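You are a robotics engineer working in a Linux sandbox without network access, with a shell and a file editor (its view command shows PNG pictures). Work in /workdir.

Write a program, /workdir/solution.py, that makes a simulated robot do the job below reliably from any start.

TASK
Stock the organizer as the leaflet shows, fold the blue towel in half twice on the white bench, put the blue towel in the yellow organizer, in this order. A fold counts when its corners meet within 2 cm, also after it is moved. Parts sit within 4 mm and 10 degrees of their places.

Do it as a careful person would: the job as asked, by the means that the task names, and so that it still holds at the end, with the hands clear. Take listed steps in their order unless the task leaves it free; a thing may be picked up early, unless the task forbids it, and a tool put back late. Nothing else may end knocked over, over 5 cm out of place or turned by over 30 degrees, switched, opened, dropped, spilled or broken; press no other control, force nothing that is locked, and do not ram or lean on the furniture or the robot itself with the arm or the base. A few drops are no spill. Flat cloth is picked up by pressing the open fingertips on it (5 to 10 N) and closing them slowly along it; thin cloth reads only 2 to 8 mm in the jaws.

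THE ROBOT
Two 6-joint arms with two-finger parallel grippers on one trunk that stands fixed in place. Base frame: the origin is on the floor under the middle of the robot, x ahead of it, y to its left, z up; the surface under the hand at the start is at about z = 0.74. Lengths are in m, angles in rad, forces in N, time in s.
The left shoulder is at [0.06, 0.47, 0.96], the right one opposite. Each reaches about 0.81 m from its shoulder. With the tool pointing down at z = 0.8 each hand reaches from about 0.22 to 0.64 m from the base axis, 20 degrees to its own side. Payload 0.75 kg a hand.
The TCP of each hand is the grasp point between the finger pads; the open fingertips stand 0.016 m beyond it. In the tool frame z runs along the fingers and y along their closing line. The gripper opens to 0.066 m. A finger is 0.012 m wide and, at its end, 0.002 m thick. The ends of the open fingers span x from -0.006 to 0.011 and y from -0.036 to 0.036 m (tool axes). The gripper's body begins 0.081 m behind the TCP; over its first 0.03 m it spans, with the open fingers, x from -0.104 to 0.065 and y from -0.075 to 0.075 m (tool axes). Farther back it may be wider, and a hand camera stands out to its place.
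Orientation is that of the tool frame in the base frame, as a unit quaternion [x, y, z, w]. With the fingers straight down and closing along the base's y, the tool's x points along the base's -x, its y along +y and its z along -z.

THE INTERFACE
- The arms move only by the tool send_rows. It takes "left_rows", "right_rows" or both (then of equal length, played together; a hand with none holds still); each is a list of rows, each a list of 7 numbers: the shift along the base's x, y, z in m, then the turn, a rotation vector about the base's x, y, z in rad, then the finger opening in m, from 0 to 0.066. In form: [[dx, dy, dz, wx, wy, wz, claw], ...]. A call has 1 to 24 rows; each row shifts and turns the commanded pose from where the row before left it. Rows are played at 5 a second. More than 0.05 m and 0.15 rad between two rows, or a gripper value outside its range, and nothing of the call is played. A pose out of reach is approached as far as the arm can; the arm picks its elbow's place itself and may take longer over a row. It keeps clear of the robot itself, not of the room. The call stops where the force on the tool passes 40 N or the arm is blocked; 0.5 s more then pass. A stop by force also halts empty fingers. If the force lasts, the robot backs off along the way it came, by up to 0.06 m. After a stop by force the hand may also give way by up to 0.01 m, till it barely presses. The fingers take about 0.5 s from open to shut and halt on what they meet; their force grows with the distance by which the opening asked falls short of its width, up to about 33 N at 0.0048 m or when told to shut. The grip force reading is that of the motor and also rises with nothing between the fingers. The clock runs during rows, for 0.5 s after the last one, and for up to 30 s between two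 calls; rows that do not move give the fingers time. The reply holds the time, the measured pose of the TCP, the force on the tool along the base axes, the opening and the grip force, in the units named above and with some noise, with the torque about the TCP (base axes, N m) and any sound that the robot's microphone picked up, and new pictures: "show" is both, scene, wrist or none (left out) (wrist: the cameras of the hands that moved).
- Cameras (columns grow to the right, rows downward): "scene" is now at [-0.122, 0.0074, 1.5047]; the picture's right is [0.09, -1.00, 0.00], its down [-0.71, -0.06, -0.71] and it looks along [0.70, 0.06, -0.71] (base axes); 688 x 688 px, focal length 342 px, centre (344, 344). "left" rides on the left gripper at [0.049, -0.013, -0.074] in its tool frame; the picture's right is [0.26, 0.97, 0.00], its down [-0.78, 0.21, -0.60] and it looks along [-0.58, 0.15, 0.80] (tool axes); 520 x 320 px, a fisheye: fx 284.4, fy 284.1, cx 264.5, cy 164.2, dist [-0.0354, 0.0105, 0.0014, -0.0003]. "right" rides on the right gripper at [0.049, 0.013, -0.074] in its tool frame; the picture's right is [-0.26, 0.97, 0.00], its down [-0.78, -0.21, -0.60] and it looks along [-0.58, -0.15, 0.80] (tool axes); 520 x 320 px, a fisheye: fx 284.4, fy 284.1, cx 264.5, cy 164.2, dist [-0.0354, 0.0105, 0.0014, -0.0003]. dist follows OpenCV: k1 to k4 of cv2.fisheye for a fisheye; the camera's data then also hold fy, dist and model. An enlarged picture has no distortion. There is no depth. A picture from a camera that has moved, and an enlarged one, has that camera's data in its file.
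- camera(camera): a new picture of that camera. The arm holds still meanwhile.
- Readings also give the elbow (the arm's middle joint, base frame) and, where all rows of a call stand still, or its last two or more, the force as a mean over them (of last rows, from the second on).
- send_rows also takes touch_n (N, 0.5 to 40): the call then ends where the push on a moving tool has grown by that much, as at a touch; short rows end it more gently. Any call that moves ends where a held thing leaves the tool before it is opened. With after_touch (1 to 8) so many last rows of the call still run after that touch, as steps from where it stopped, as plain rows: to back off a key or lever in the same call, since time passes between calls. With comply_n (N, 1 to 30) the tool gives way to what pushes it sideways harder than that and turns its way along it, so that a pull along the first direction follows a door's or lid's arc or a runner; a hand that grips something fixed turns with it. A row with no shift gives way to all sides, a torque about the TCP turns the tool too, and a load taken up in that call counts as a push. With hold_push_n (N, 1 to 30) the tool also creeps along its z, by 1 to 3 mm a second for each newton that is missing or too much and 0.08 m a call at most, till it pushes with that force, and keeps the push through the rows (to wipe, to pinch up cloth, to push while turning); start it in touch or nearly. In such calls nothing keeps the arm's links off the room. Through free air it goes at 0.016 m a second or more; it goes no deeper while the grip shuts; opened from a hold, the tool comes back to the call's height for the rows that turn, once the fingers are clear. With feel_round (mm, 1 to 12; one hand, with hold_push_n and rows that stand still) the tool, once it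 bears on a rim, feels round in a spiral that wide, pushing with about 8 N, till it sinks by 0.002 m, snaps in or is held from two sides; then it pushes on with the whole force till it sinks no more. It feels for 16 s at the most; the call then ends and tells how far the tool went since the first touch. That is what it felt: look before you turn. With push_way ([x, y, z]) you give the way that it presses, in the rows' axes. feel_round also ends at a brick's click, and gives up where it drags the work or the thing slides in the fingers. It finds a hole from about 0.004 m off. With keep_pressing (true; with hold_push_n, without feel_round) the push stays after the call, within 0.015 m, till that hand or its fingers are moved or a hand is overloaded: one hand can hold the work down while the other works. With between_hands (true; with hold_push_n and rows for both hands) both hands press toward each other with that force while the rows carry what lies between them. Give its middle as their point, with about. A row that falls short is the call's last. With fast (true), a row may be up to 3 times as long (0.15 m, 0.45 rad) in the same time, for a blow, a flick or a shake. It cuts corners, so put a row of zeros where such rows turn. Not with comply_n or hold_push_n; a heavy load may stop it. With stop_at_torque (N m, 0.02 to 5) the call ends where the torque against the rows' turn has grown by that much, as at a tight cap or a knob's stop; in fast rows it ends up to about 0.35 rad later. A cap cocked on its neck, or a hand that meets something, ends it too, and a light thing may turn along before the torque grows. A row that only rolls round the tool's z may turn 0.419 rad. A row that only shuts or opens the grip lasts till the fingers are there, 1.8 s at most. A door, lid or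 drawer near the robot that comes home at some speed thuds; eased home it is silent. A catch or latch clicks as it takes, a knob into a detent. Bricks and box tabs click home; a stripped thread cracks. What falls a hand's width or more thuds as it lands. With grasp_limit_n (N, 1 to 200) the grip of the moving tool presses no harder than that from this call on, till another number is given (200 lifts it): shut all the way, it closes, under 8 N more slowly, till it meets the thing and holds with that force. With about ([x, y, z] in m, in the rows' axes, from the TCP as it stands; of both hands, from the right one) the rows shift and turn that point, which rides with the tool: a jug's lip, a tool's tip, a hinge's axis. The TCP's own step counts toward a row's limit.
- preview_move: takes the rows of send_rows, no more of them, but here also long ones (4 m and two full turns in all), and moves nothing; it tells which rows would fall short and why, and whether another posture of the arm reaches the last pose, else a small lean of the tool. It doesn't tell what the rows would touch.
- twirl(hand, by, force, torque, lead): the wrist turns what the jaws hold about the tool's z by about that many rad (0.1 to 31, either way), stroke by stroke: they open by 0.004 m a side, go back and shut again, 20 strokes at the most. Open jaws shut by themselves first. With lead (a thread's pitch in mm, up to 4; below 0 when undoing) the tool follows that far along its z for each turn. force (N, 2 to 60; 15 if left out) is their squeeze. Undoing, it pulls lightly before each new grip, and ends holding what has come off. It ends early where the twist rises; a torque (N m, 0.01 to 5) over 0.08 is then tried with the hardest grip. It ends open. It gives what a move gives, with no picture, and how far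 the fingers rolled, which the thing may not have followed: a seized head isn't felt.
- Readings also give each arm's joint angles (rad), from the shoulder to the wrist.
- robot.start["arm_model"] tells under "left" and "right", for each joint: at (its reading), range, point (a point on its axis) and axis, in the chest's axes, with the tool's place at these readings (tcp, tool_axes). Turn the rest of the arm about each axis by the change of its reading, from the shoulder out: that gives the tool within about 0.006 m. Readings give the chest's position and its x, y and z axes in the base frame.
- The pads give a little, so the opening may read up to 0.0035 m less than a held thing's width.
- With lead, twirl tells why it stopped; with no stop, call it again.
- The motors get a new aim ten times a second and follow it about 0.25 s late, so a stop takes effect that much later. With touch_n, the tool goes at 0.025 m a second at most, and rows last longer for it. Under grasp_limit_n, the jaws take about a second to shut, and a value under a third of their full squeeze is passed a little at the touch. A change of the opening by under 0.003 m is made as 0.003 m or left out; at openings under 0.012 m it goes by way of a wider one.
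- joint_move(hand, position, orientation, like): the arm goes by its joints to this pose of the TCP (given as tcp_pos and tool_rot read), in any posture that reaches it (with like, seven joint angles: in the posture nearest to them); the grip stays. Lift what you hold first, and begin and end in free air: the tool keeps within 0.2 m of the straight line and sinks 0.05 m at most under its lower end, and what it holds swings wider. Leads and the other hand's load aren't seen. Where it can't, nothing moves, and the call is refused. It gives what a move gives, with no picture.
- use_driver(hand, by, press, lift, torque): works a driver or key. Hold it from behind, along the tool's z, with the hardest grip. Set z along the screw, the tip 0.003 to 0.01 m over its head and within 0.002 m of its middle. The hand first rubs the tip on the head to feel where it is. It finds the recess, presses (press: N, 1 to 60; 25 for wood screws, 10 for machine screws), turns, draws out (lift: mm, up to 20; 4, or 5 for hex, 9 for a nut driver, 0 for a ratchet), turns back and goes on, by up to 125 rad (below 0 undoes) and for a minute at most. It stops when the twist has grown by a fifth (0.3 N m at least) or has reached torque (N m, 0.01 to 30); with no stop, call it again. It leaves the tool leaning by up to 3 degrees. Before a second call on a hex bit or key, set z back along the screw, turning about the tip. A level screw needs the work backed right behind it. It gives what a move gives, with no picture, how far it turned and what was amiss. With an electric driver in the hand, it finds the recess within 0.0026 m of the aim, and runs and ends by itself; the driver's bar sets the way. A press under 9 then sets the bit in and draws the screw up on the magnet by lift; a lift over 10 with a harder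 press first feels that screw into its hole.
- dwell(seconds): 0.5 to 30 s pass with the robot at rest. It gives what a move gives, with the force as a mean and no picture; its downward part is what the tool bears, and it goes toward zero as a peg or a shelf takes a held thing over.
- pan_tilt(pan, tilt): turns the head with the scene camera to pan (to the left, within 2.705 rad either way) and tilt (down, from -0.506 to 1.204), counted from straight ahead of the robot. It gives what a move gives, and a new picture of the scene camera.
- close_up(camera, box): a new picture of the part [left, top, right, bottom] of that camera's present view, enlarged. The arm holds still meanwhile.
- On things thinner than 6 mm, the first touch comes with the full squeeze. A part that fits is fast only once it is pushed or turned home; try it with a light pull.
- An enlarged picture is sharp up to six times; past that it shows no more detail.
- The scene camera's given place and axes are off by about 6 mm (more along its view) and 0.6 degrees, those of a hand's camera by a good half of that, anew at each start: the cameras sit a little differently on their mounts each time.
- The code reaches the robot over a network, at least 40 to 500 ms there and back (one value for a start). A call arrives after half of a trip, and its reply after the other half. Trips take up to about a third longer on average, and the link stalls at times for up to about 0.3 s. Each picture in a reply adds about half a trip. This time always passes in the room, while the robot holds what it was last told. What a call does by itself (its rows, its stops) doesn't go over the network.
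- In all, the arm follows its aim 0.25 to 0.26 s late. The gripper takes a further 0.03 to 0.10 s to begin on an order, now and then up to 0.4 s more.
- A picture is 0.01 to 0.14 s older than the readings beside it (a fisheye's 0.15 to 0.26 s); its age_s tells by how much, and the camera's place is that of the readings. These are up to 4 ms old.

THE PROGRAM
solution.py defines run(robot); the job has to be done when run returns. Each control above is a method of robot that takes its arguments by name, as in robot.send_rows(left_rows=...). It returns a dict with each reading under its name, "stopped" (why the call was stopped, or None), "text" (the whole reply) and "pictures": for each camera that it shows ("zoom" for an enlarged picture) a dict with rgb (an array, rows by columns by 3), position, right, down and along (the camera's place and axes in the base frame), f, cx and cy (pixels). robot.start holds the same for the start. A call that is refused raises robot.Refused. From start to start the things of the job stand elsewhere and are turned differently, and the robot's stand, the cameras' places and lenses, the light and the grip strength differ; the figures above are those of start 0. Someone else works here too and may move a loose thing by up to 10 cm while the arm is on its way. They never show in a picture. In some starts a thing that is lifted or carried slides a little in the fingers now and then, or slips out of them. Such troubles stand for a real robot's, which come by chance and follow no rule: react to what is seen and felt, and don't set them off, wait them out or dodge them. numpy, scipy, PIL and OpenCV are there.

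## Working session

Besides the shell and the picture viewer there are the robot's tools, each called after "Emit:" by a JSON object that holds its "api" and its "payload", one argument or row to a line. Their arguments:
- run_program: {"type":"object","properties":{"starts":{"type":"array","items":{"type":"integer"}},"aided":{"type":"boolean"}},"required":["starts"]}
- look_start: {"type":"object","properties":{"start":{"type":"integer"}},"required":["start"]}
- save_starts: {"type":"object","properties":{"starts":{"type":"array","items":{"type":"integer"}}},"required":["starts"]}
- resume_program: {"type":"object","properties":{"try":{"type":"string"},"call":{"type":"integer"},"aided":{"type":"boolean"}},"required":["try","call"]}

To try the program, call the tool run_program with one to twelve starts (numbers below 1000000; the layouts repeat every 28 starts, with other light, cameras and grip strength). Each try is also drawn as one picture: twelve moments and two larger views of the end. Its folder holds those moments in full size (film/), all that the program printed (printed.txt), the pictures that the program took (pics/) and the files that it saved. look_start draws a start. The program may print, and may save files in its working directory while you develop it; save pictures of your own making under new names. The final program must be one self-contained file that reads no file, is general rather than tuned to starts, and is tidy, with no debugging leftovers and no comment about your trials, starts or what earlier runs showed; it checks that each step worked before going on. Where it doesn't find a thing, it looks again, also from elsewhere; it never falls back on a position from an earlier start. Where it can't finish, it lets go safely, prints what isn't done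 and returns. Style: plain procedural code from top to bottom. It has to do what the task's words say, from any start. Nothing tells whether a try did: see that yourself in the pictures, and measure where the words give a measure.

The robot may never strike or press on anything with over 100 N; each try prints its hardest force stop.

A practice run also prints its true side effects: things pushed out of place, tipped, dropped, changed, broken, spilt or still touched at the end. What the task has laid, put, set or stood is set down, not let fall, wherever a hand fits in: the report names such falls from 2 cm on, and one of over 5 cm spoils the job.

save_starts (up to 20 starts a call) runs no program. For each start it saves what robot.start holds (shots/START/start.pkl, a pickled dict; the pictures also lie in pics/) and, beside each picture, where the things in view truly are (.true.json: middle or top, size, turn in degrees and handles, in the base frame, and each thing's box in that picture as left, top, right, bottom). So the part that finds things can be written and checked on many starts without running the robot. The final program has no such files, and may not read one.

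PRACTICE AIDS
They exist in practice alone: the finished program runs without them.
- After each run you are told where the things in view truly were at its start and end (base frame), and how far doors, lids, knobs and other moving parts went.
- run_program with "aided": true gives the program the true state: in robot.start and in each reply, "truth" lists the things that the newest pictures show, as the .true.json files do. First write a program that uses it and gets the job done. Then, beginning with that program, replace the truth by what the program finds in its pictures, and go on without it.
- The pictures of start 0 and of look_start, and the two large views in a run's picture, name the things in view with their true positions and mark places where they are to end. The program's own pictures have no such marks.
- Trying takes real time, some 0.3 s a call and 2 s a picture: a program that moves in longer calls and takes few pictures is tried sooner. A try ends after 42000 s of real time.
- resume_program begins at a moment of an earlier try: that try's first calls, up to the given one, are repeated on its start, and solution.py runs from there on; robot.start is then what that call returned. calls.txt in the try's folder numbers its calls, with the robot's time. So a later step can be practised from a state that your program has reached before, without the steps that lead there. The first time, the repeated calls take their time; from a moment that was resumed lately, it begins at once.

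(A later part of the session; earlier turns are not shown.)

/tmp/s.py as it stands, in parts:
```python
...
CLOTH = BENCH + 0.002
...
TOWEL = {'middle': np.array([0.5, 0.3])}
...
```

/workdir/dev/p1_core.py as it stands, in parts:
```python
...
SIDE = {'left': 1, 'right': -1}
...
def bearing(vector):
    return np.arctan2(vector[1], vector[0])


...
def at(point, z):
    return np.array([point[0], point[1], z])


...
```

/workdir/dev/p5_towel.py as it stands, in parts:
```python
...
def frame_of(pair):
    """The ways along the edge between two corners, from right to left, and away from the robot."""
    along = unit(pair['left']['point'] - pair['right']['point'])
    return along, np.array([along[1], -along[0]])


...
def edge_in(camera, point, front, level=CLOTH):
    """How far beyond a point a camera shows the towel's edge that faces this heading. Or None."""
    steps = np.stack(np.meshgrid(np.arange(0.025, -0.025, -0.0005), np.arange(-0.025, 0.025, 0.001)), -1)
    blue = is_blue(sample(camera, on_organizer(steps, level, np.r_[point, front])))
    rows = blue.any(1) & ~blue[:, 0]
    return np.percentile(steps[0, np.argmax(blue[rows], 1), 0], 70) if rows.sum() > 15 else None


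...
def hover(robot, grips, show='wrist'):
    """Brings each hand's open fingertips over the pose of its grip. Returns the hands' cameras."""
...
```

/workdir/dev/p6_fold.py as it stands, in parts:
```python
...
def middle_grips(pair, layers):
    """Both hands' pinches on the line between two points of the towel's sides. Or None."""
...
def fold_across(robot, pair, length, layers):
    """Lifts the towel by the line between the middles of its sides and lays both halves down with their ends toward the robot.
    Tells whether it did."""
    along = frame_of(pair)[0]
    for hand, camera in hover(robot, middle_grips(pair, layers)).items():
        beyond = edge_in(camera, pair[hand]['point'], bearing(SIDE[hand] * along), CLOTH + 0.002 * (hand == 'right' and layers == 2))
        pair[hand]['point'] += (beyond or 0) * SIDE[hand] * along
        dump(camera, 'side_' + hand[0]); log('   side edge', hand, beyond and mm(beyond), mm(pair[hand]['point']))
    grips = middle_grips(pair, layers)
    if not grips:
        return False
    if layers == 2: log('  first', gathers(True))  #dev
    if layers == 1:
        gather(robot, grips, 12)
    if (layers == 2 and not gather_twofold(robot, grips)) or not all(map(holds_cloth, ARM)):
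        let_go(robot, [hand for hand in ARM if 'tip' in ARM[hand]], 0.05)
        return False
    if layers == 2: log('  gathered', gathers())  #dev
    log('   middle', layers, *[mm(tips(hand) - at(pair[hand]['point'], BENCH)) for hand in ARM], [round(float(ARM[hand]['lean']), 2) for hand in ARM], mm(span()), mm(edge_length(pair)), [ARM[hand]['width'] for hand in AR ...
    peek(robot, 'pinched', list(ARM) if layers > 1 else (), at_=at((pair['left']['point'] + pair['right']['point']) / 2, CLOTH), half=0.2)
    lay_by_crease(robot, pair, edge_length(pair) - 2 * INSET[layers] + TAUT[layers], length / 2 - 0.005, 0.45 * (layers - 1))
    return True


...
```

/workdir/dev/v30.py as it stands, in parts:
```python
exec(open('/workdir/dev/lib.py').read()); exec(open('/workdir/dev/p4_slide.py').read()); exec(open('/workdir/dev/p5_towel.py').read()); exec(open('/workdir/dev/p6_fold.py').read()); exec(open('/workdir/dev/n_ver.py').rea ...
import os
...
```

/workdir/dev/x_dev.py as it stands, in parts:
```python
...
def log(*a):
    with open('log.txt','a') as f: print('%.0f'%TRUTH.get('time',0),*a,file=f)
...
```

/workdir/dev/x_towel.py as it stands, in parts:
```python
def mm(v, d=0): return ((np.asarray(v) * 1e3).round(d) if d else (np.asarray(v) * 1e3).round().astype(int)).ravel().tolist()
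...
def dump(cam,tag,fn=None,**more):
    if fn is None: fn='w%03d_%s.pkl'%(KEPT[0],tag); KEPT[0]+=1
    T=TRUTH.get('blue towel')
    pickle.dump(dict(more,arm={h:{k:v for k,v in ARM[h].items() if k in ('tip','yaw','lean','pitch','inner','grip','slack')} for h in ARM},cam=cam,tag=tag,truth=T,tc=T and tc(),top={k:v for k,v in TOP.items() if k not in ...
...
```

View /workdir/view/a.png

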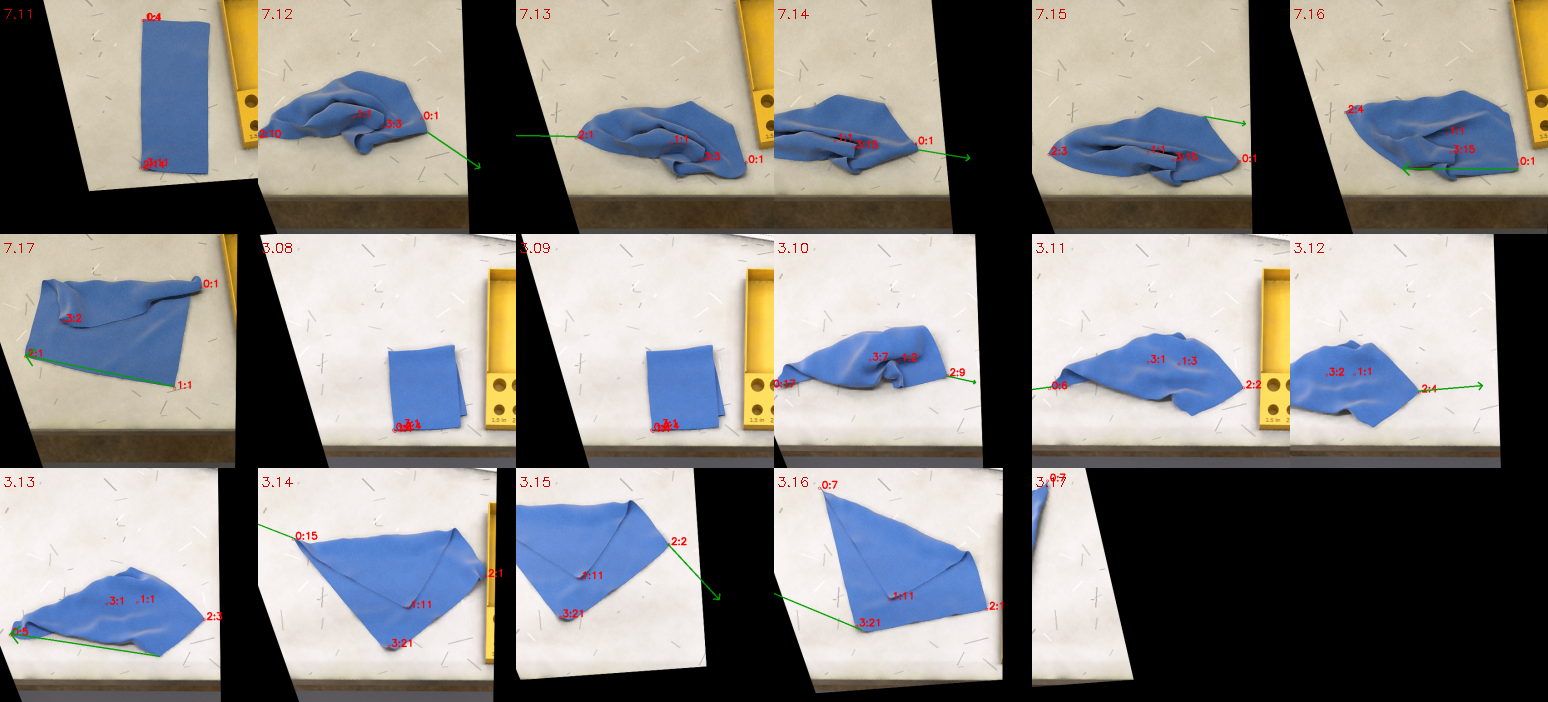

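```bash
cd /workdir; python3 - <<'EOF'
s=open('dev/p6_fold.py').read()
a=s.index("    along = frame_of(pair)[0]\n    for hand, camera in hover(robot, middle_grips"); b=s.index("    if layers == 2: log('  first'")
s=s[:a]+'''    along, grips = frame_of(pair)[0], middle_grips(pair, layers)
    for hand, camera in hover(robot, grips).items():
        beyond = edge_in(camera, pair[hand]['point'], bearing(SIDE[hand] * along), CLOTH + 0.002 * (hand == 'right' and layers == 2))
        shift, (position, axes) = np.clip(beyond or 0, -0.006, 0.012) * SIDE[hand] * along, grips[hand]['pose']
        pair[hand]['point'], grips[hand]['pose'] = pair[hand]['point'] + shift, (position + at(shift, 0), axes)
        dump(camera, 'side_' + hand[0]); log('   side edge', hand, beyond and mm(beyond), mm(pair[hand]['point']))
'''+s[b:]
open('dev/p6_fold.py','w').write(s)
EOF
cat dev/p3_stock.py
```

```text
# ---------------------------------------------------------------- keeping the gripper clear of things

# The gripper's rail, cameras and motor as boxes in the tool's axes: middle and half size.
BODY = [((0, 0, -0.096), (0.03, 0.075, 0.015)), ((0.056, 0, -0.082), (0.011, 0.025, 0.011)),
        ((-0.07, 0, -0.12), (0.034, 0.025, 0.025)), ((0, 0, -0.16), (0.04, 0.035, 0.05))]
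MAP = level_grid((0.55, 0.05), 0.8, 0.002)[200:-200]
MARGINS = {0.002: np.inf, 0.005: 3.0, 0.009: 1.0, 0.015: 0.3}    # what it costs to come closer to a thing


def gripper_points(opening):
    parts = [finger_points(opening, side) for side in (-1, 1)]
    for middle, half in BODY:
        box = np.stack(np.meshgrid(*[np.linspace(-1, 1, int(size / 0.009) + 2) for size in half]), -1).reshape(-1, 3)
        parts.append(middle + box[(np.abs(box[:, 0]) == 1) | (box[:, 2] == 1)] * half)
    return np.vstack(parts)


def height_map(but=None):
    """How high things stand on the bench."""
    gap, local = organizer_gap(MAP), in_organizer(MAP)
    heights = np.where((-0.005 < gap) & (gap < 0) & (local[..., 0] > -0.058), WALL, ground(MAP))
    behind, aside = np.moveaxis((MAP[..., :2] - LEAFLET['pose'][:2]) @ rot_z(LEAFLET['pose'][2])[:2, :2], -1, 0)
    heights = np.maximum(heights, BENCH + np.clip(3 * behind + 0.015, 0, 0.29) * (np.abs(aside) < 0.218))
    heights = np.maximum(heights, BENCH + 0.06 * TOP['towel'])
    for nipple in NIPPLES:
        if nipple is not but and nipple['state'] in ('loose', 'seated'):
            end = nipple['length'] / 2 * nipple['axis']
            offset = MAP[..., :2] - nipple['middle'][:2]
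            along = np.clip(offset @ end[:2] / max(end[:2] @ end[:2], 1e-9), -1, 1)
            top = nipple['middle'][2] + abs(end[2]) + nipple['radius'] * norm(nipple['axis'][:2])
            heights = np.maximum(heights, top * (norm(offset - along[..., None] * end[:2]) < nipple['radius'] + 0.001))
    return heights.astype(np.float32)


def widened(heights, margin):
    return cv2.dilate(heights, cv2.getStructuringElement(cv2.MORPH_ELLIPSE, (2 * round(margin / 0.002) + 1,) * 2))


def height_at(heights, points):
    cells = np.clip(np.rint((points[..., :2] - MAP[0, 0, :2]) / 0.002).astype(int), 0, np.subtract(heights.shape, 1))
    return heights[cells[..., 0], cells[..., 1]]


def sunk(heights, points, positions, axes):
    """How deep the tool's points lie under a height map, for each pose."""
    placed = positions[..., None, :] + points @ np.swapaxes(axes, -1, -2)
    return (height_at(heights, placed) - placed[..., 2]).max(-1)


def travel(robot, hand, goal, heights, load=(), grip=None):
    """Goes up, over what stands in the way, and down to a pose, with a load given as points in the tool's axes.
    Tells whether nothing stopped it."""
    start = tcp(hand)
    points = np.vstack([gripper_points(ARM[hand]['width']), gripper_points(grip or 0), np.reshape(load, (-1, 3))])
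    positions, axes = map(np.array, zip(start, *line(hand, start, goal, 0.04)))
    need = positions[:, 2] + sunk(widened(heights, 0.022), points, positions, axes) + 0.018
    need = np.max([need, np.r_[need[1:], goal[0][2]], np.r_[start[0][2], need[:-1]]], axis=0)
    k = 0
    while k < len(need) - 1:
        ahead = k + 1 + np.argmax((need[k + 1:] - need[k]) / np.arange(1, len(need) - k))
        need[k:ahead + 1] = np.linspace(need[k], need[ahead], ahead - k + 1)
        k = ahead
    positions[:, 2] = need
    way = list(zip(positions, axes))
    path = (line(hand, start, way[0], 0.025) + way[:1]) * bool(need[0] > start[0][2] + 0.004) + way[1:]
    if need[-1] > goal[0][2] + 0.004:
        path += way[-1:] + line(hand, way[-1], goal, 0.025)
    return not follow(robot, {hand: path + path[-1:]}, grip)['stopped']


def park(robot, hand):
    for _ in range(3):
        if norm(tcp(hand)[0] - parked(hand)[0]) > 0.05:
            travel(robot, hand, parked(hand), height_map())


def look_pose(hand, near, nipple, points, worth, opening, load=None):
    """A free pose close to this one from which the hand's camera sees enough of these points, by what each is worth."""
    shifts = np.array(np.meshgrid(np.arange(-0.04, 0.07, 0.02), np.arange(-0.045, 0.05, 0.015), np.arange(0, 0.17, 0.015)))
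    shifts, turns = shifts.reshape(3, -1).T, np.array([0, -0.4, 0.4, -0.9, 0.9])[:, None]
    pivot, flat = points[np.argmax(worth)], rot_z(yaw_of(hand, near))
    positions = pivot + (near[0] - pivot + shifts * [-1, 1, 1] @ flat.T) @ np.swapaxes(rot_z(turns[:, 0]), 1, 2)
    positions, axes = positions.reshape(-1, 3), np.repeat(rot_z(turns[:, 0]) @ near[1], len(shifts), axis=0)
    carried = [] if load is None else [load]
    free = reaches(hand, positions, axes, REACH + 0.005)
    bulk = np.vstack([gripper_points(opening)] + carried)
    free[free] = sunk(widened(height_map(), 0.009), bulk, positions[free], axes[free]) < -0.015
    camera, heights = ARM[hand]['camera'], height_map(nipple)
    local = (points - positions[:, None]) @ axes
    hidden = covered(camera, finger_hulls(opening) + carried, 8)
    hidden[:12], hidden[-12:], hidden[:, :12], hidden[:, -12:] = 1, 1, 1, 1
    seen = sample(camera, local, hidden, 1) == 0
    eyes = positions + axes @ camera['pos']
    for distance in np.arange(0.016, 0.13, 0.008):
        on_the_way = points + distance * unit(eyes[:, None] - points)
        seen &= height_at(heights, on_the_way) < on_the_way[..., 2]
    costs = 2 * np.maximum(1 - seen @ worth, 0) + (5 * norm(shifts) + 0.4 * np.abs(turns)).ravel() + 10 * ~free
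    log('    look pose', mm(positions[np.argmin(costs)] - near[0]), '%.2f seen %.2f' % (costs.min(), (seen @ worth)[np.argmin(costs)]))
    return positions[np.argmin(costs)], axes[np.argmin(costs)]


def point_of(hand, point):
    """Where a point given in the tool's axes is."""
    position, axes = tcp(hand)
    return position + axes @ point


def lift(robot, hand, height, step=0.006):
    position, axes = tcp(hand)
    move(robot, hand, position + height * UP, axes, step)


def aim(robot, hand, point, target, within):
    """Brings a point of the tool over a target with the waist and the wrist, which have the least friction."""
    def place(q):
        position, axes = forward(hand, q)
        return (position + axes @ point)[:2]

    for _ in range(4):
        q = inverse(hand, *tcp(hand))
        miss = target[:2] - place(q)
        if norm(miss) < within:
            break
        turns = np.eye(6)[[0, 4]]
        slopes = np.column_stack([place(q + 0.001 * turn) - place(q) for turn in turns]) / 0.001
        step = np.linalg.solve(slopes.T @ slopes + 0.0005 * np.eye(2), slopes.T @ miss)
        follow(robot, {hand: [forward(hand, q + np.clip(step, -0.04, 0.04) @ turns)]})


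# ---------------------------------------------------------------- planning how to move a nipple

PADS = np.array([0.0015, 0, 0.008])    # the point of the tool that is put on a nipple's axis
GRIPS = [(tilt, depth) for tilt in (0, 0.15, 0.3, 0.42, 0.55, 0.68, 0.8, 0.95, -0.15, -0.3, -0.55, -0.8, -0.95)
         for depth in (0.009, 0.018, 0.032)]
UPRIGHT = rot_z(np.radians(np.arange(0, 360, 15)))
AWKWARD = np.array([10 * max(tilt - 0.35, 0) + 3 * max(-tilt, 0) for tilt, _ in GRIPS])    # for finding a hole


def opening_for(nipple):
    return 2 * nipple['radius'] + 0.013


def frames_of(nipple):
    """The turns that take an upright nipple to this one's pose and leave the fingers' closing line level."""
    if nipple['axis'][2] > 0.7:
        return UPRIGHT
    return np.array([rot_z(bearing(nipple['axis']) + end) @ rot_y(way * np.pi / 2) for end in (0, np.pi) for way in (-1, 1)])


def grasps(hand, nipple, middle, frames, layers):
    """For each grip, the cost and the pose of the best way to hold the nipple at this place."""
    tilts, depths = np.array(GRIPS).T
    axes = frames @ (rot_y(-tilts) @ DOWN)[:, None]
    positions = middle + frames[..., 2] * (nipple['length'] / 2 - depths)[:, None, None] - axes @ PADS
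    positions[..., 2] += 0.003 * (frames is not UPRIGHT)
    fine = reaches(hand, positions, axes) & reaches(hand, positions + 0.12 * UP, axes, REACH + 0.012)
    fine &= (depths < nipple['length'] / 2)[:, None]
    q = np.abs(inverse(hand, positions, axes))
    costs = np.where(fine, 0.3 * q[..., 3] + 0.1 * q[..., 5], np.inf)
    costs += (2 * tilts ** 2 + 0.3 * (tilts < 0) + np.select([depths < 0.01, depths > 0.02], [0.5, 0.2]))[:, None]
    costs += 2 * np.bincount(nipple['failed'], minlength=len(GRIPS))[:, None]
    points = gripper_points(opening_for(nipple))
    for margin, cost in MARGINS.items():
        left = np.isfinite(costs)
        costs[left] += np.where(sunk(layers[margin], points, positions[left], axes[left]) > -margin / 2, cost, 0)
    best = np.arange(len(GRIPS)), costs.argmin(1)
    return costs[best], list(zip(positions[best], axes[best]))


def carry_plan(hand, picks, puts, middle):
    grip = np.argmin(picks[0] + puts[0])
    return {'cost': (picks[0] + puts[0])[grip], 'hand': hand, 'grip': grip, 'pick': picks[1][grip], 'put': puts[1][grip],
            'middle': middle}


def plan_move(nipple, aside=False):
    """The best way to the nipple's hole: straight there, or first to a free spot where it can be gripped anew."""
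    heights = height_map(nipple)
    layers = {margin: widened(heights, margin) for margin in MARGINS}
    picks = {hand: grasps(hand, nipple, nipple['middle'], frames_of(nipple), layers) for hand in ARM}
    seats = {hand: grasps(hand, nipple, seat_of(nipple) + 0.004 * UP, UPRIGHT, layers) for hand in ARM}
    seats = {hand: (costs + AWKWARD, poses) for hand, (costs, poses) in seats.items()}
    best = min((carry_plan(hand, picks[hand], seats[hand], None) for hand in ARM), key=lambda plan: plan['cost'])
    if aside or nipple['axis'][2] < 0.7:
        best['cost'] = np.inf
    if best['cost'] > 3.5 and min(pick[0].min() for pick in picks.values()) < np.inf:
        spots = MAP[40:240:16, 120:540:16].reshape(-1, 3).copy()
        spots[:, 2] = ground(spots)
        free = height_at(widened(heights, 0.04), spots) < np.minimum(spots[:, 2], FLOOR) + 0.001
        free &= (bench_margin(spots) > 0.035) & (norm(spots[:, :2] - nipple['middle'][:2]) > 0.08 * aside)
        for middle in spots[free] + nipple['length'] / 2 * UP:
            there = {hand: grasps(hand, nipple, middle, UPRIGHT, layers) for hand in ARM}
            plan = min((carry_plan(hand, picks[hand], there[hand], middle) for hand in ARM), key=lambda plan: plan['cost'])
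            plan['cost'] += 2 + min(99, *((there[hand][0] + seats[hand][0]).min() for hand in ARM))
            plan['cost'] += 0.5 * norm(middle - nipple['middle'])
            best = min(best, plan, key=lambda plan: plan['cost'])
    return best


def next_move():
    """The nipple to move next and its plan: brass before black, and short before long unless that is hard."""
    todo = in_state('loose')
    row, options = [nipple for nipple in todo if nipple['kind'] == todo[0]['kind']], []
    for nipple in row:
        options.append((nipple, plan_move(nipple)))
        if options[-1][1]['cost'] < 12:
            break
    best = min(options, key=lambda option: option[1]['cost'])
    if best[1]['cost'] < 50:
        return best
    for nipple in sorted(todo, key=lambda other: norm(other['middle'][:2] - row[0]['middle'][:2]))[1:]:
        if not nipple['moves'] and norm(nipple['middle'][:2] - row[0]['middle'][:2]) < 0.15:
            plan = plan_move(nipple, aside=True)
            if plan['cost'] < np.inf:
                return nipple, plan
    return row[0], None


# ---------------------------------------------------------------- keeping track of the things

def place_organizer(pose):
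    ORGANIZER['pose'] = pose
    for nipple in NIPPLES:
        if nipple['state'] == 'seated':
            nipple['middle'] = seat_of(nipple)


def in_state(state):
    return [nipple for nipple in NIPPLES if nipple['state'] == state]


def look_over_bench(robot):
    """Parks the arms and finds the organizer, the leaflet and the towel with the scene camera. Returns its views."""
    for hand in ARM:
        park(robot, hand)
    for middle, half in (((0.55, 0.03), 0.31), ((0.5, 0.0), 0.45), ((0.5, -0.1), 0.26)):
        views = [scene_look(robot, middle, half), scene_look(robot, (0.66, -0.36), 0.26), scene_look(robot, (0.38, -0.42), 0.26)]
        pose = find_organizer(views[0])
        if pose is not None and find_leaflet(views[:2]):
            break
    else:
        raise GiveUp('the organizer or the leaflet is not to be seen')
    if not in_state('seated') or organizer_gap(on_organizer(HALF_ORGANIZER * [[1, 1], [-1, -1], [1, -1], [-1, 1]], 0, pose)).max() > 0.015:
        place_organizer(pose)
    TOP['towel'] = is_blue(sample(views[0], MAP + 0.02 * UP)) & (bench_margin(MAP) > 0.03)
    return views


def bore_shows(view, nipple):
    """How much of a seated nipple's dark bore shows at the height of its top."""
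    tops = level_grid(nipple['middle'], 0.0045, 0.001, FLOOR + nipple['length']).reshape(-1, 1, 3)
    bore, rim = (sample(view, tops + np.array(ring(0, radius, range(0, 360, 30)))[:, ::-1], view['classes'])[..., 2].mean(1)
                 for radius in (0.6 * nipple['bore'], nipple['radius'] - 0.001))
    return (bore - rim * (nipple['kind'] == 'brass')).max()


def check_nipples(views):
    """Counts the nipples as lost that don't show where they are thought to be."""
    for nipple in in_state('seated'):
        log('   check', nipple['name'], '%.2f' % bore_shows(views[0], nipple))
        if bore_shows(views[0], nipple) < 0.25:
            nipple['state'] = 'lost'
    for nipple in in_state('loose'):
        others = [other for other in NIPPLES if other is not nipple]
        score = fit_resting([without(view, others) for view in views], nipple, row_of(nipple))[1]
        log('   check', nipple['name'], '%.2f' % score)
        if score < 0.15:
            nipple['state'] = 'lost'


def search_nipples(robot, hand_views):
    """Looks for the lost nipples on the bare bench, from the head and then from the hands, and at last anywhere."""
    views = look_over_bench(robot)
    check_nipples(views)
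    views += hand_views
    corners = (HALF_ORGANIZER + 0.004) * [[1, 1], [-1, -1], [1, -1], [-1, 1]]
    known = [np.vstack([on_organizer(corners, z) for z in (BENCH, WALL)])]
    if TOP['towel'].any():
        known.append(np.vstack([MAP[TOP['towel']] + [0, y, z] for y, z in ((0.012, 0), (-0.012, 0), (0, 0.03))]))
    for hand, poses in ((None, []), ('right', [pair[1] for pair in SURVEY[::2]]), ('left', [pair[0] for pair in SURVEY[6:]])):
        if in_state('lost'):
            for pose in poses:
                travel(robot, hand, (np.add(pose[:3], [-0.02, 0, 0.02]), tool(*pose[3:])), height_map(), grip=OPEN)
                views.append(hand_look(robot, hand))
            if hand:
                park(robot, hand)
            keep_views(views)
            find_nipples([blanked(view, known) for view in views], ['standing', 'lying'])
    find_nipples(views, ['standing', 'lying'])


def foot_of(nipple, held):
    """The lower end of a held nipple, whose middle and axis are given in the tool's axes."""
    return held[0] - nipple['length'] / 2 * held[1]


def fit_held(view, pose, nipple, held):
    """How the nipple sits in the fingers now: it may have slid along or across itself, or swung between the pads."""
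    def sitting(rows):
        middles = held[0] - PADS + rows[:, :3] @ [np.cross([0, 1, 0], held[1]), [0, 1, 0], held[1]]
        return PADS + np.einsum('nij,nj->ni', rot_y(rows[:, 3]), middles), rot_y(rows[:, 3]) @ held[1]

    def score(rows):
        middles, axes = sitting(rows)
        middles, axes = pose[0] + middles @ pose[1].T, axes @ pose[1].T
        return (0.5 * nipple_scores([view], nipple, middles, axes) + 2 * nipple_edges(view, nipple, middles, axes)
                - 0.02 * np.log1p(np.abs(rows / steps)).sum(1))

    steps = np.array([0.001, 0.0005, 0.001, 0.01])
    rows = np.array(np.meshgrid(np.arange(-6, 7, 2), 0, np.arange(-12, 13, 2), np.arange(-60, 61, 4))).reshape(4, -1).T * steps
    starts = [np.zeros(4), *rows[np.argsort(-score(rows))[:4]]]
    row = max((climb(score, start, steps, 3) for start in starts), key=lambda fit: fit[1])[0]
    return tuple(part[0] for part in sitting(row[None]))


def upright_at(nipple, held, axes, foot):
    """The tool's pose, near these axes, that has the held nipple upright with its foot there."""
    axis = axes @ held[1]
    axes = rot(unit(np.cross(axis, UP)) * np.arccos(min(axis[2], 1))) @ axes
    return foot - axes @ foot_of(nipple, held), axes


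def look_at_held(robot, hand, nipple, held):
    """Returns the hand's view without the nipples, and how the held one sits in the fingers."""
    view, (position, axes) = hand_look(robot, hand), tcp(hand)
    held = fit_held(view, (position, axes), nipple, held)
    nipple.update(middle=position + axes @ held[0], axis=axes @ held[1])
    keep('over', hand, view, nipple, held)
    return without(view, NIPPLES), held


# ---------------------------------------------------------------- stocking the organizer

# Where to aim from a hole's middle, away from the shoulder and to the side, as long as the nipple lands on the rim.
NUDGES = 0.001 * np.array([(-0.4, 0), (-0.7, 0), (-0.5, 1.2), (-0.5, -1.2), (-2.2, 0), (1.2, 0), (-0.5, 0), (-1, 2.2), (-1, -2.2)])


def holding(hand, nipple):
    return abs(ARM[hand]['width'] + 0.001 - 2 * nipple['radius']) < 0.003


def take(robot, nipple, plan, hand_views):
    """Looks at the nipple from close by and grips it. Returns its middle and axis in the tool's axes, or None."""
    hand, (position, axes), opening = plan['hand'], plan['pick'], opening_for(nipple)
    outline = nipple_outline(nipple, nipple['middle'], nipple['axis'], 0.003)
    hover = look_pose(hand, (position - 0.045 * axes[:, 2], axes), nipple, outline, np.full(len(outline), 1 / len(outline)), OPEN)
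    travel(robot, hand, hover, height_map(), grip=OPEN)
    hand_views.append(hand_look(robot, hand))
    row, score = fit_closely(without(hand_views[-1], [other for other in NIPPLES if other is not nipple]), nipple)
    log('  look %.2f' % score, mm(row - row_of(nipple), 1)); keep('look', hand, hand_views[-1], nipple)
    if score < 1.05:
        nipple['not_at'].append(nipple['middle'][:2])
        nipple['state'] = 'lost'
        return None
    turn = rot_z((row - row_of(nipple))[2:].sum())
    offset, axes = turn @ (position - nipple['middle']), turn @ axes
    rest_at(nipple, row)
    position = nipple['middle'] + offset
    hand_views.clear()
    hold_still(robot, hand, [opening])
    if travel(robot, hand, (position + 0.022 * UP, axes), height_map(nipple)):
        aim(robot, hand, PADS, position + axes @ PADS, 0.0012)
        move(robot, hand, position, axes, 0.012)
        aim(robot, hand, PADS, position + axes @ PADS, 0.0012)
        hold_still(robot, hand, [0, 0])
    log('    shut w', ARM[hand]['width'], mm(tcp(hand)[0] - position, 1))
    if not holding(hand, nipple):
        let_go_of(robot, hand, nipple, 'lost')
        return None
    plan['pick'] = position, axes = tcp(hand)
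    nipple['state'] = 'held'
    middle, axis = (nipple['middle'] - position) @ axes * [1, 0, 1], unit(nipple['axis'] @ axes * [1, 0, 1])
    return middle, axis * np.sign(axis @ plan['put'][1][2])


def let_go_of(robot, hand, nipple, state):
    hold_still(robot, hand, [opening_for(nipple)])
    lift(robot, hand, 0.04, 0.02)
    nipple['state'] = state


def stand(robot, hand, nipple, held, axes, spot):
    """Stands the held nipple on the bench or in the tray."""
    foot = at(spot, ground(spot))
    travel(robot, hand, upright_at(nipple, held, axes, foot + 0.02 * UP), height_map(), nipple_outline(nipple, *held))
    if not holding(hand, nipple):
        return let_go_of(robot, hand, nipple, 'lost')
    held = look_at_held(robot, hand, nipple, held)[1]
    move(robot, hand, *upright_at(nipple, held, axes, foot + 0.007 * UP), 0.008)
    lift(robot, hand, foot[2] - 0.002 - point_of(hand, foot_of(nipple, held))[2], 0.004)
    rest_at(nipple, point_of(hand, foot_of(nipple, held))[:2])
    log('    stood', mm(point_of(hand, foot_of(nipple, held)) - foot, 1))
    let_go_of(robot, hand, nipple, 'loose')


def sinks_in(robot, hand, foot, rim):
    """Lowers the foot of a held nipple under the rim's height, but no further than makes a light push if it is held up."""
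    sent = point_of(hand, foot)[2]
    for level in rim - np.array([0.0035, 0.0065, 0.0095]):
        lift(robot, hand, min(level - sent, -0.001), 0.004)
        sent, height = level, point_of(hand, foot)[2]
        log('      sink', mm(height - rim, 1), ARM[hand]['force'])
        if height < rim - 0.005 or height > level + 0.0045:
            break
    return height < rim - 0.005


def measure_hole(robot, hand, nipple, held, axes):
    """Brings the held nipple over its hole, by way of a pose from which that shows. Returns what fit_block does."""
    ways = heading(np.linspace(0, 2 * np.pi, 16, endpoint=False)).T
    empty = [other for other in NIPPLES if other['state'] != 'seated']
    rims = on_organizer(np.vstack([other['place'] + 1.2 * other['hole'] * ways for other in empty]), BLOCK + 0.001)
    worth = np.repeat([0.065 if other is nipple else 0.03 for other in empty], len(ways))
    over = upright_at(nipple, held, axes, on_organizer(nipple['place'], BLOCK + 0.018))
    aside = look_pose(hand, over, nipple, rims, worth, ARM[hand]['width'], nipple_outline(nipple, *held))
    views = []
    for pose in [aside, over][int(norm(aside[0] - over[0]) < 0.001):]:
        if holding(hand, nipple) and norm(tcp(hand)[0] - pose[0]) > 0.01:
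            travel(robot, hand, pose, height_map(), nipple_outline(nipple, *held))
        if not holding(hand, nipple):
            return None, held
        view, held = look_at_held(robot, hand, nipple, held)
        views.append(view)
    return fit_block(views, nipple), held


def seat(robot, hand, nipple, held, axes):
    """Lowers the held nipple into its hole. Returns how it sits in the fingers if it is still held."""
    mouth = None
    for attempt, nudge in enumerate(NUDGES):
        h0, m0 = held, on_organizer(nipple['place'], BLOCK) if mouth is None else mouth
        if attempt % 3 == 0:
            measured, held = measure_hole(robot, hand, nipple, held, axes)
        else:
            view, held = look_at_held(robot, hand, nipple, held)
            measured = fit_block([view], nipple)
        if not holding(hand, nipple):
            return let_go_of(robot, hand, nipple, 'lost')
        log('    over', None if measured is None else mm(measured[0] - m0, 1), 'dfoot', mm(foot_of(nipple, held) - foot_of(nipple, h0), 1))
        if measured is not None:
            mouth = measured[0]
            place_organizer(measured[1])
        elif attempt % 3 == 0:
            break
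        outward, foot = rot_z(bearing(mouth - SHOULDER[hand]))[:, :2], foot_of(nipple, held)
        move(robot, hand, *upright_at(nipple, held, axes, mouth + (0.005 if attempt % 3 else 0.008) * UP), 0.006)
        aim(robot, hand, foot, mouth + outward @ nudge, 0.0005)
        log('      aimed', mm((point_of(hand, foot) - mouth) @ np.column_stack([outward, UP]), 1))
        went = sinks_in(robot, hand, foot, mouth[2])
        log('      ', went, mm((point_of(hand, foot) - mouth) @ np.column_stack([outward, UP]), 1))
        if went:
            lift(robot, hand, mouth[2] - BLOCK + FLOOR + 0.003 - point_of(hand, foot)[2], 0.005)
            held = look_at_held(robot, hand, nipple, held)[1]
            log('      end', mm(point_of(hand, foot_of(nipple, held)) - mouth, 1), ARM[hand]['force'])
            if point_of(hand, foot_of(nipple, held))[2] < mouth[2] - 0.008:
                nipple.update(middle=seat_of(nipple), axis=UP)
                return let_go_of(robot, hand, nipple, 'seated')
        lift(robot, hand, mouth[2] + 0.018 - point_of(hand, foot_of(nipple, held))[2], 0.008)
    return held


def stock_organizer(robot, hand_views):
    views = look_over_bench(robot)
    find_nipples(views + hand_views, ['standing'])
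    log('FOUND', ORGANIZER, LEAFLET); log_truth(); experiment(robot)
    while len(in_state('seated')) < len(NIPPLES):
        if in_state('lost'):
            log('SEARCH'); search_nipples(robot, hand_views); log_truth()
        if in_state('lost'):
            raise GiveUp(f"the {in_state('lost')[0]['name']} is not to be found")
        nipple, plan = next_move()
        nipple['moves'] += 1
        if nipple['moves'] > 8:
            raise GiveUp(f"the {nipple['name']} could not be put into its hole")
        if plan is None:
            log('NOPLAN', nipple['name'])
            nipple['not_at'].append(nipple['middle'][:2])
            nipple['state'] = 'lost'
            continue
        hand, origin = plan['hand'], nipple['middle']
        log('MOVE', nipple['name'], hand, 'cost %.1f' % plan['cost'], GRIPS[plan['grip']], 'hole' if plan['middle'] is None else plan['middle'])
        park(robot, 'left' if hand == 'right' else 'right')
        hand_views.clear()
        held = take(robot, nipple, plan, hand_views)
        if held is not None and plan['middle'] is not None:
            stand(robot, hand, nipple, held, plan['put'][1], plan['middle'])
        elif held is not None:
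            held = seat(robot, hand, nipple, held, plan['put'][1])
            if held is not None:
                log('BACK')
                nipple['failed'].append(plan['grip'])
                stand(robot, hand, nipple, held, plan['pick'][1], origin)
                look_over_bench(robot)
        if not in_state('loose') and not in_state('lost'):
            check_nipples(look_over_bench(robot))
```

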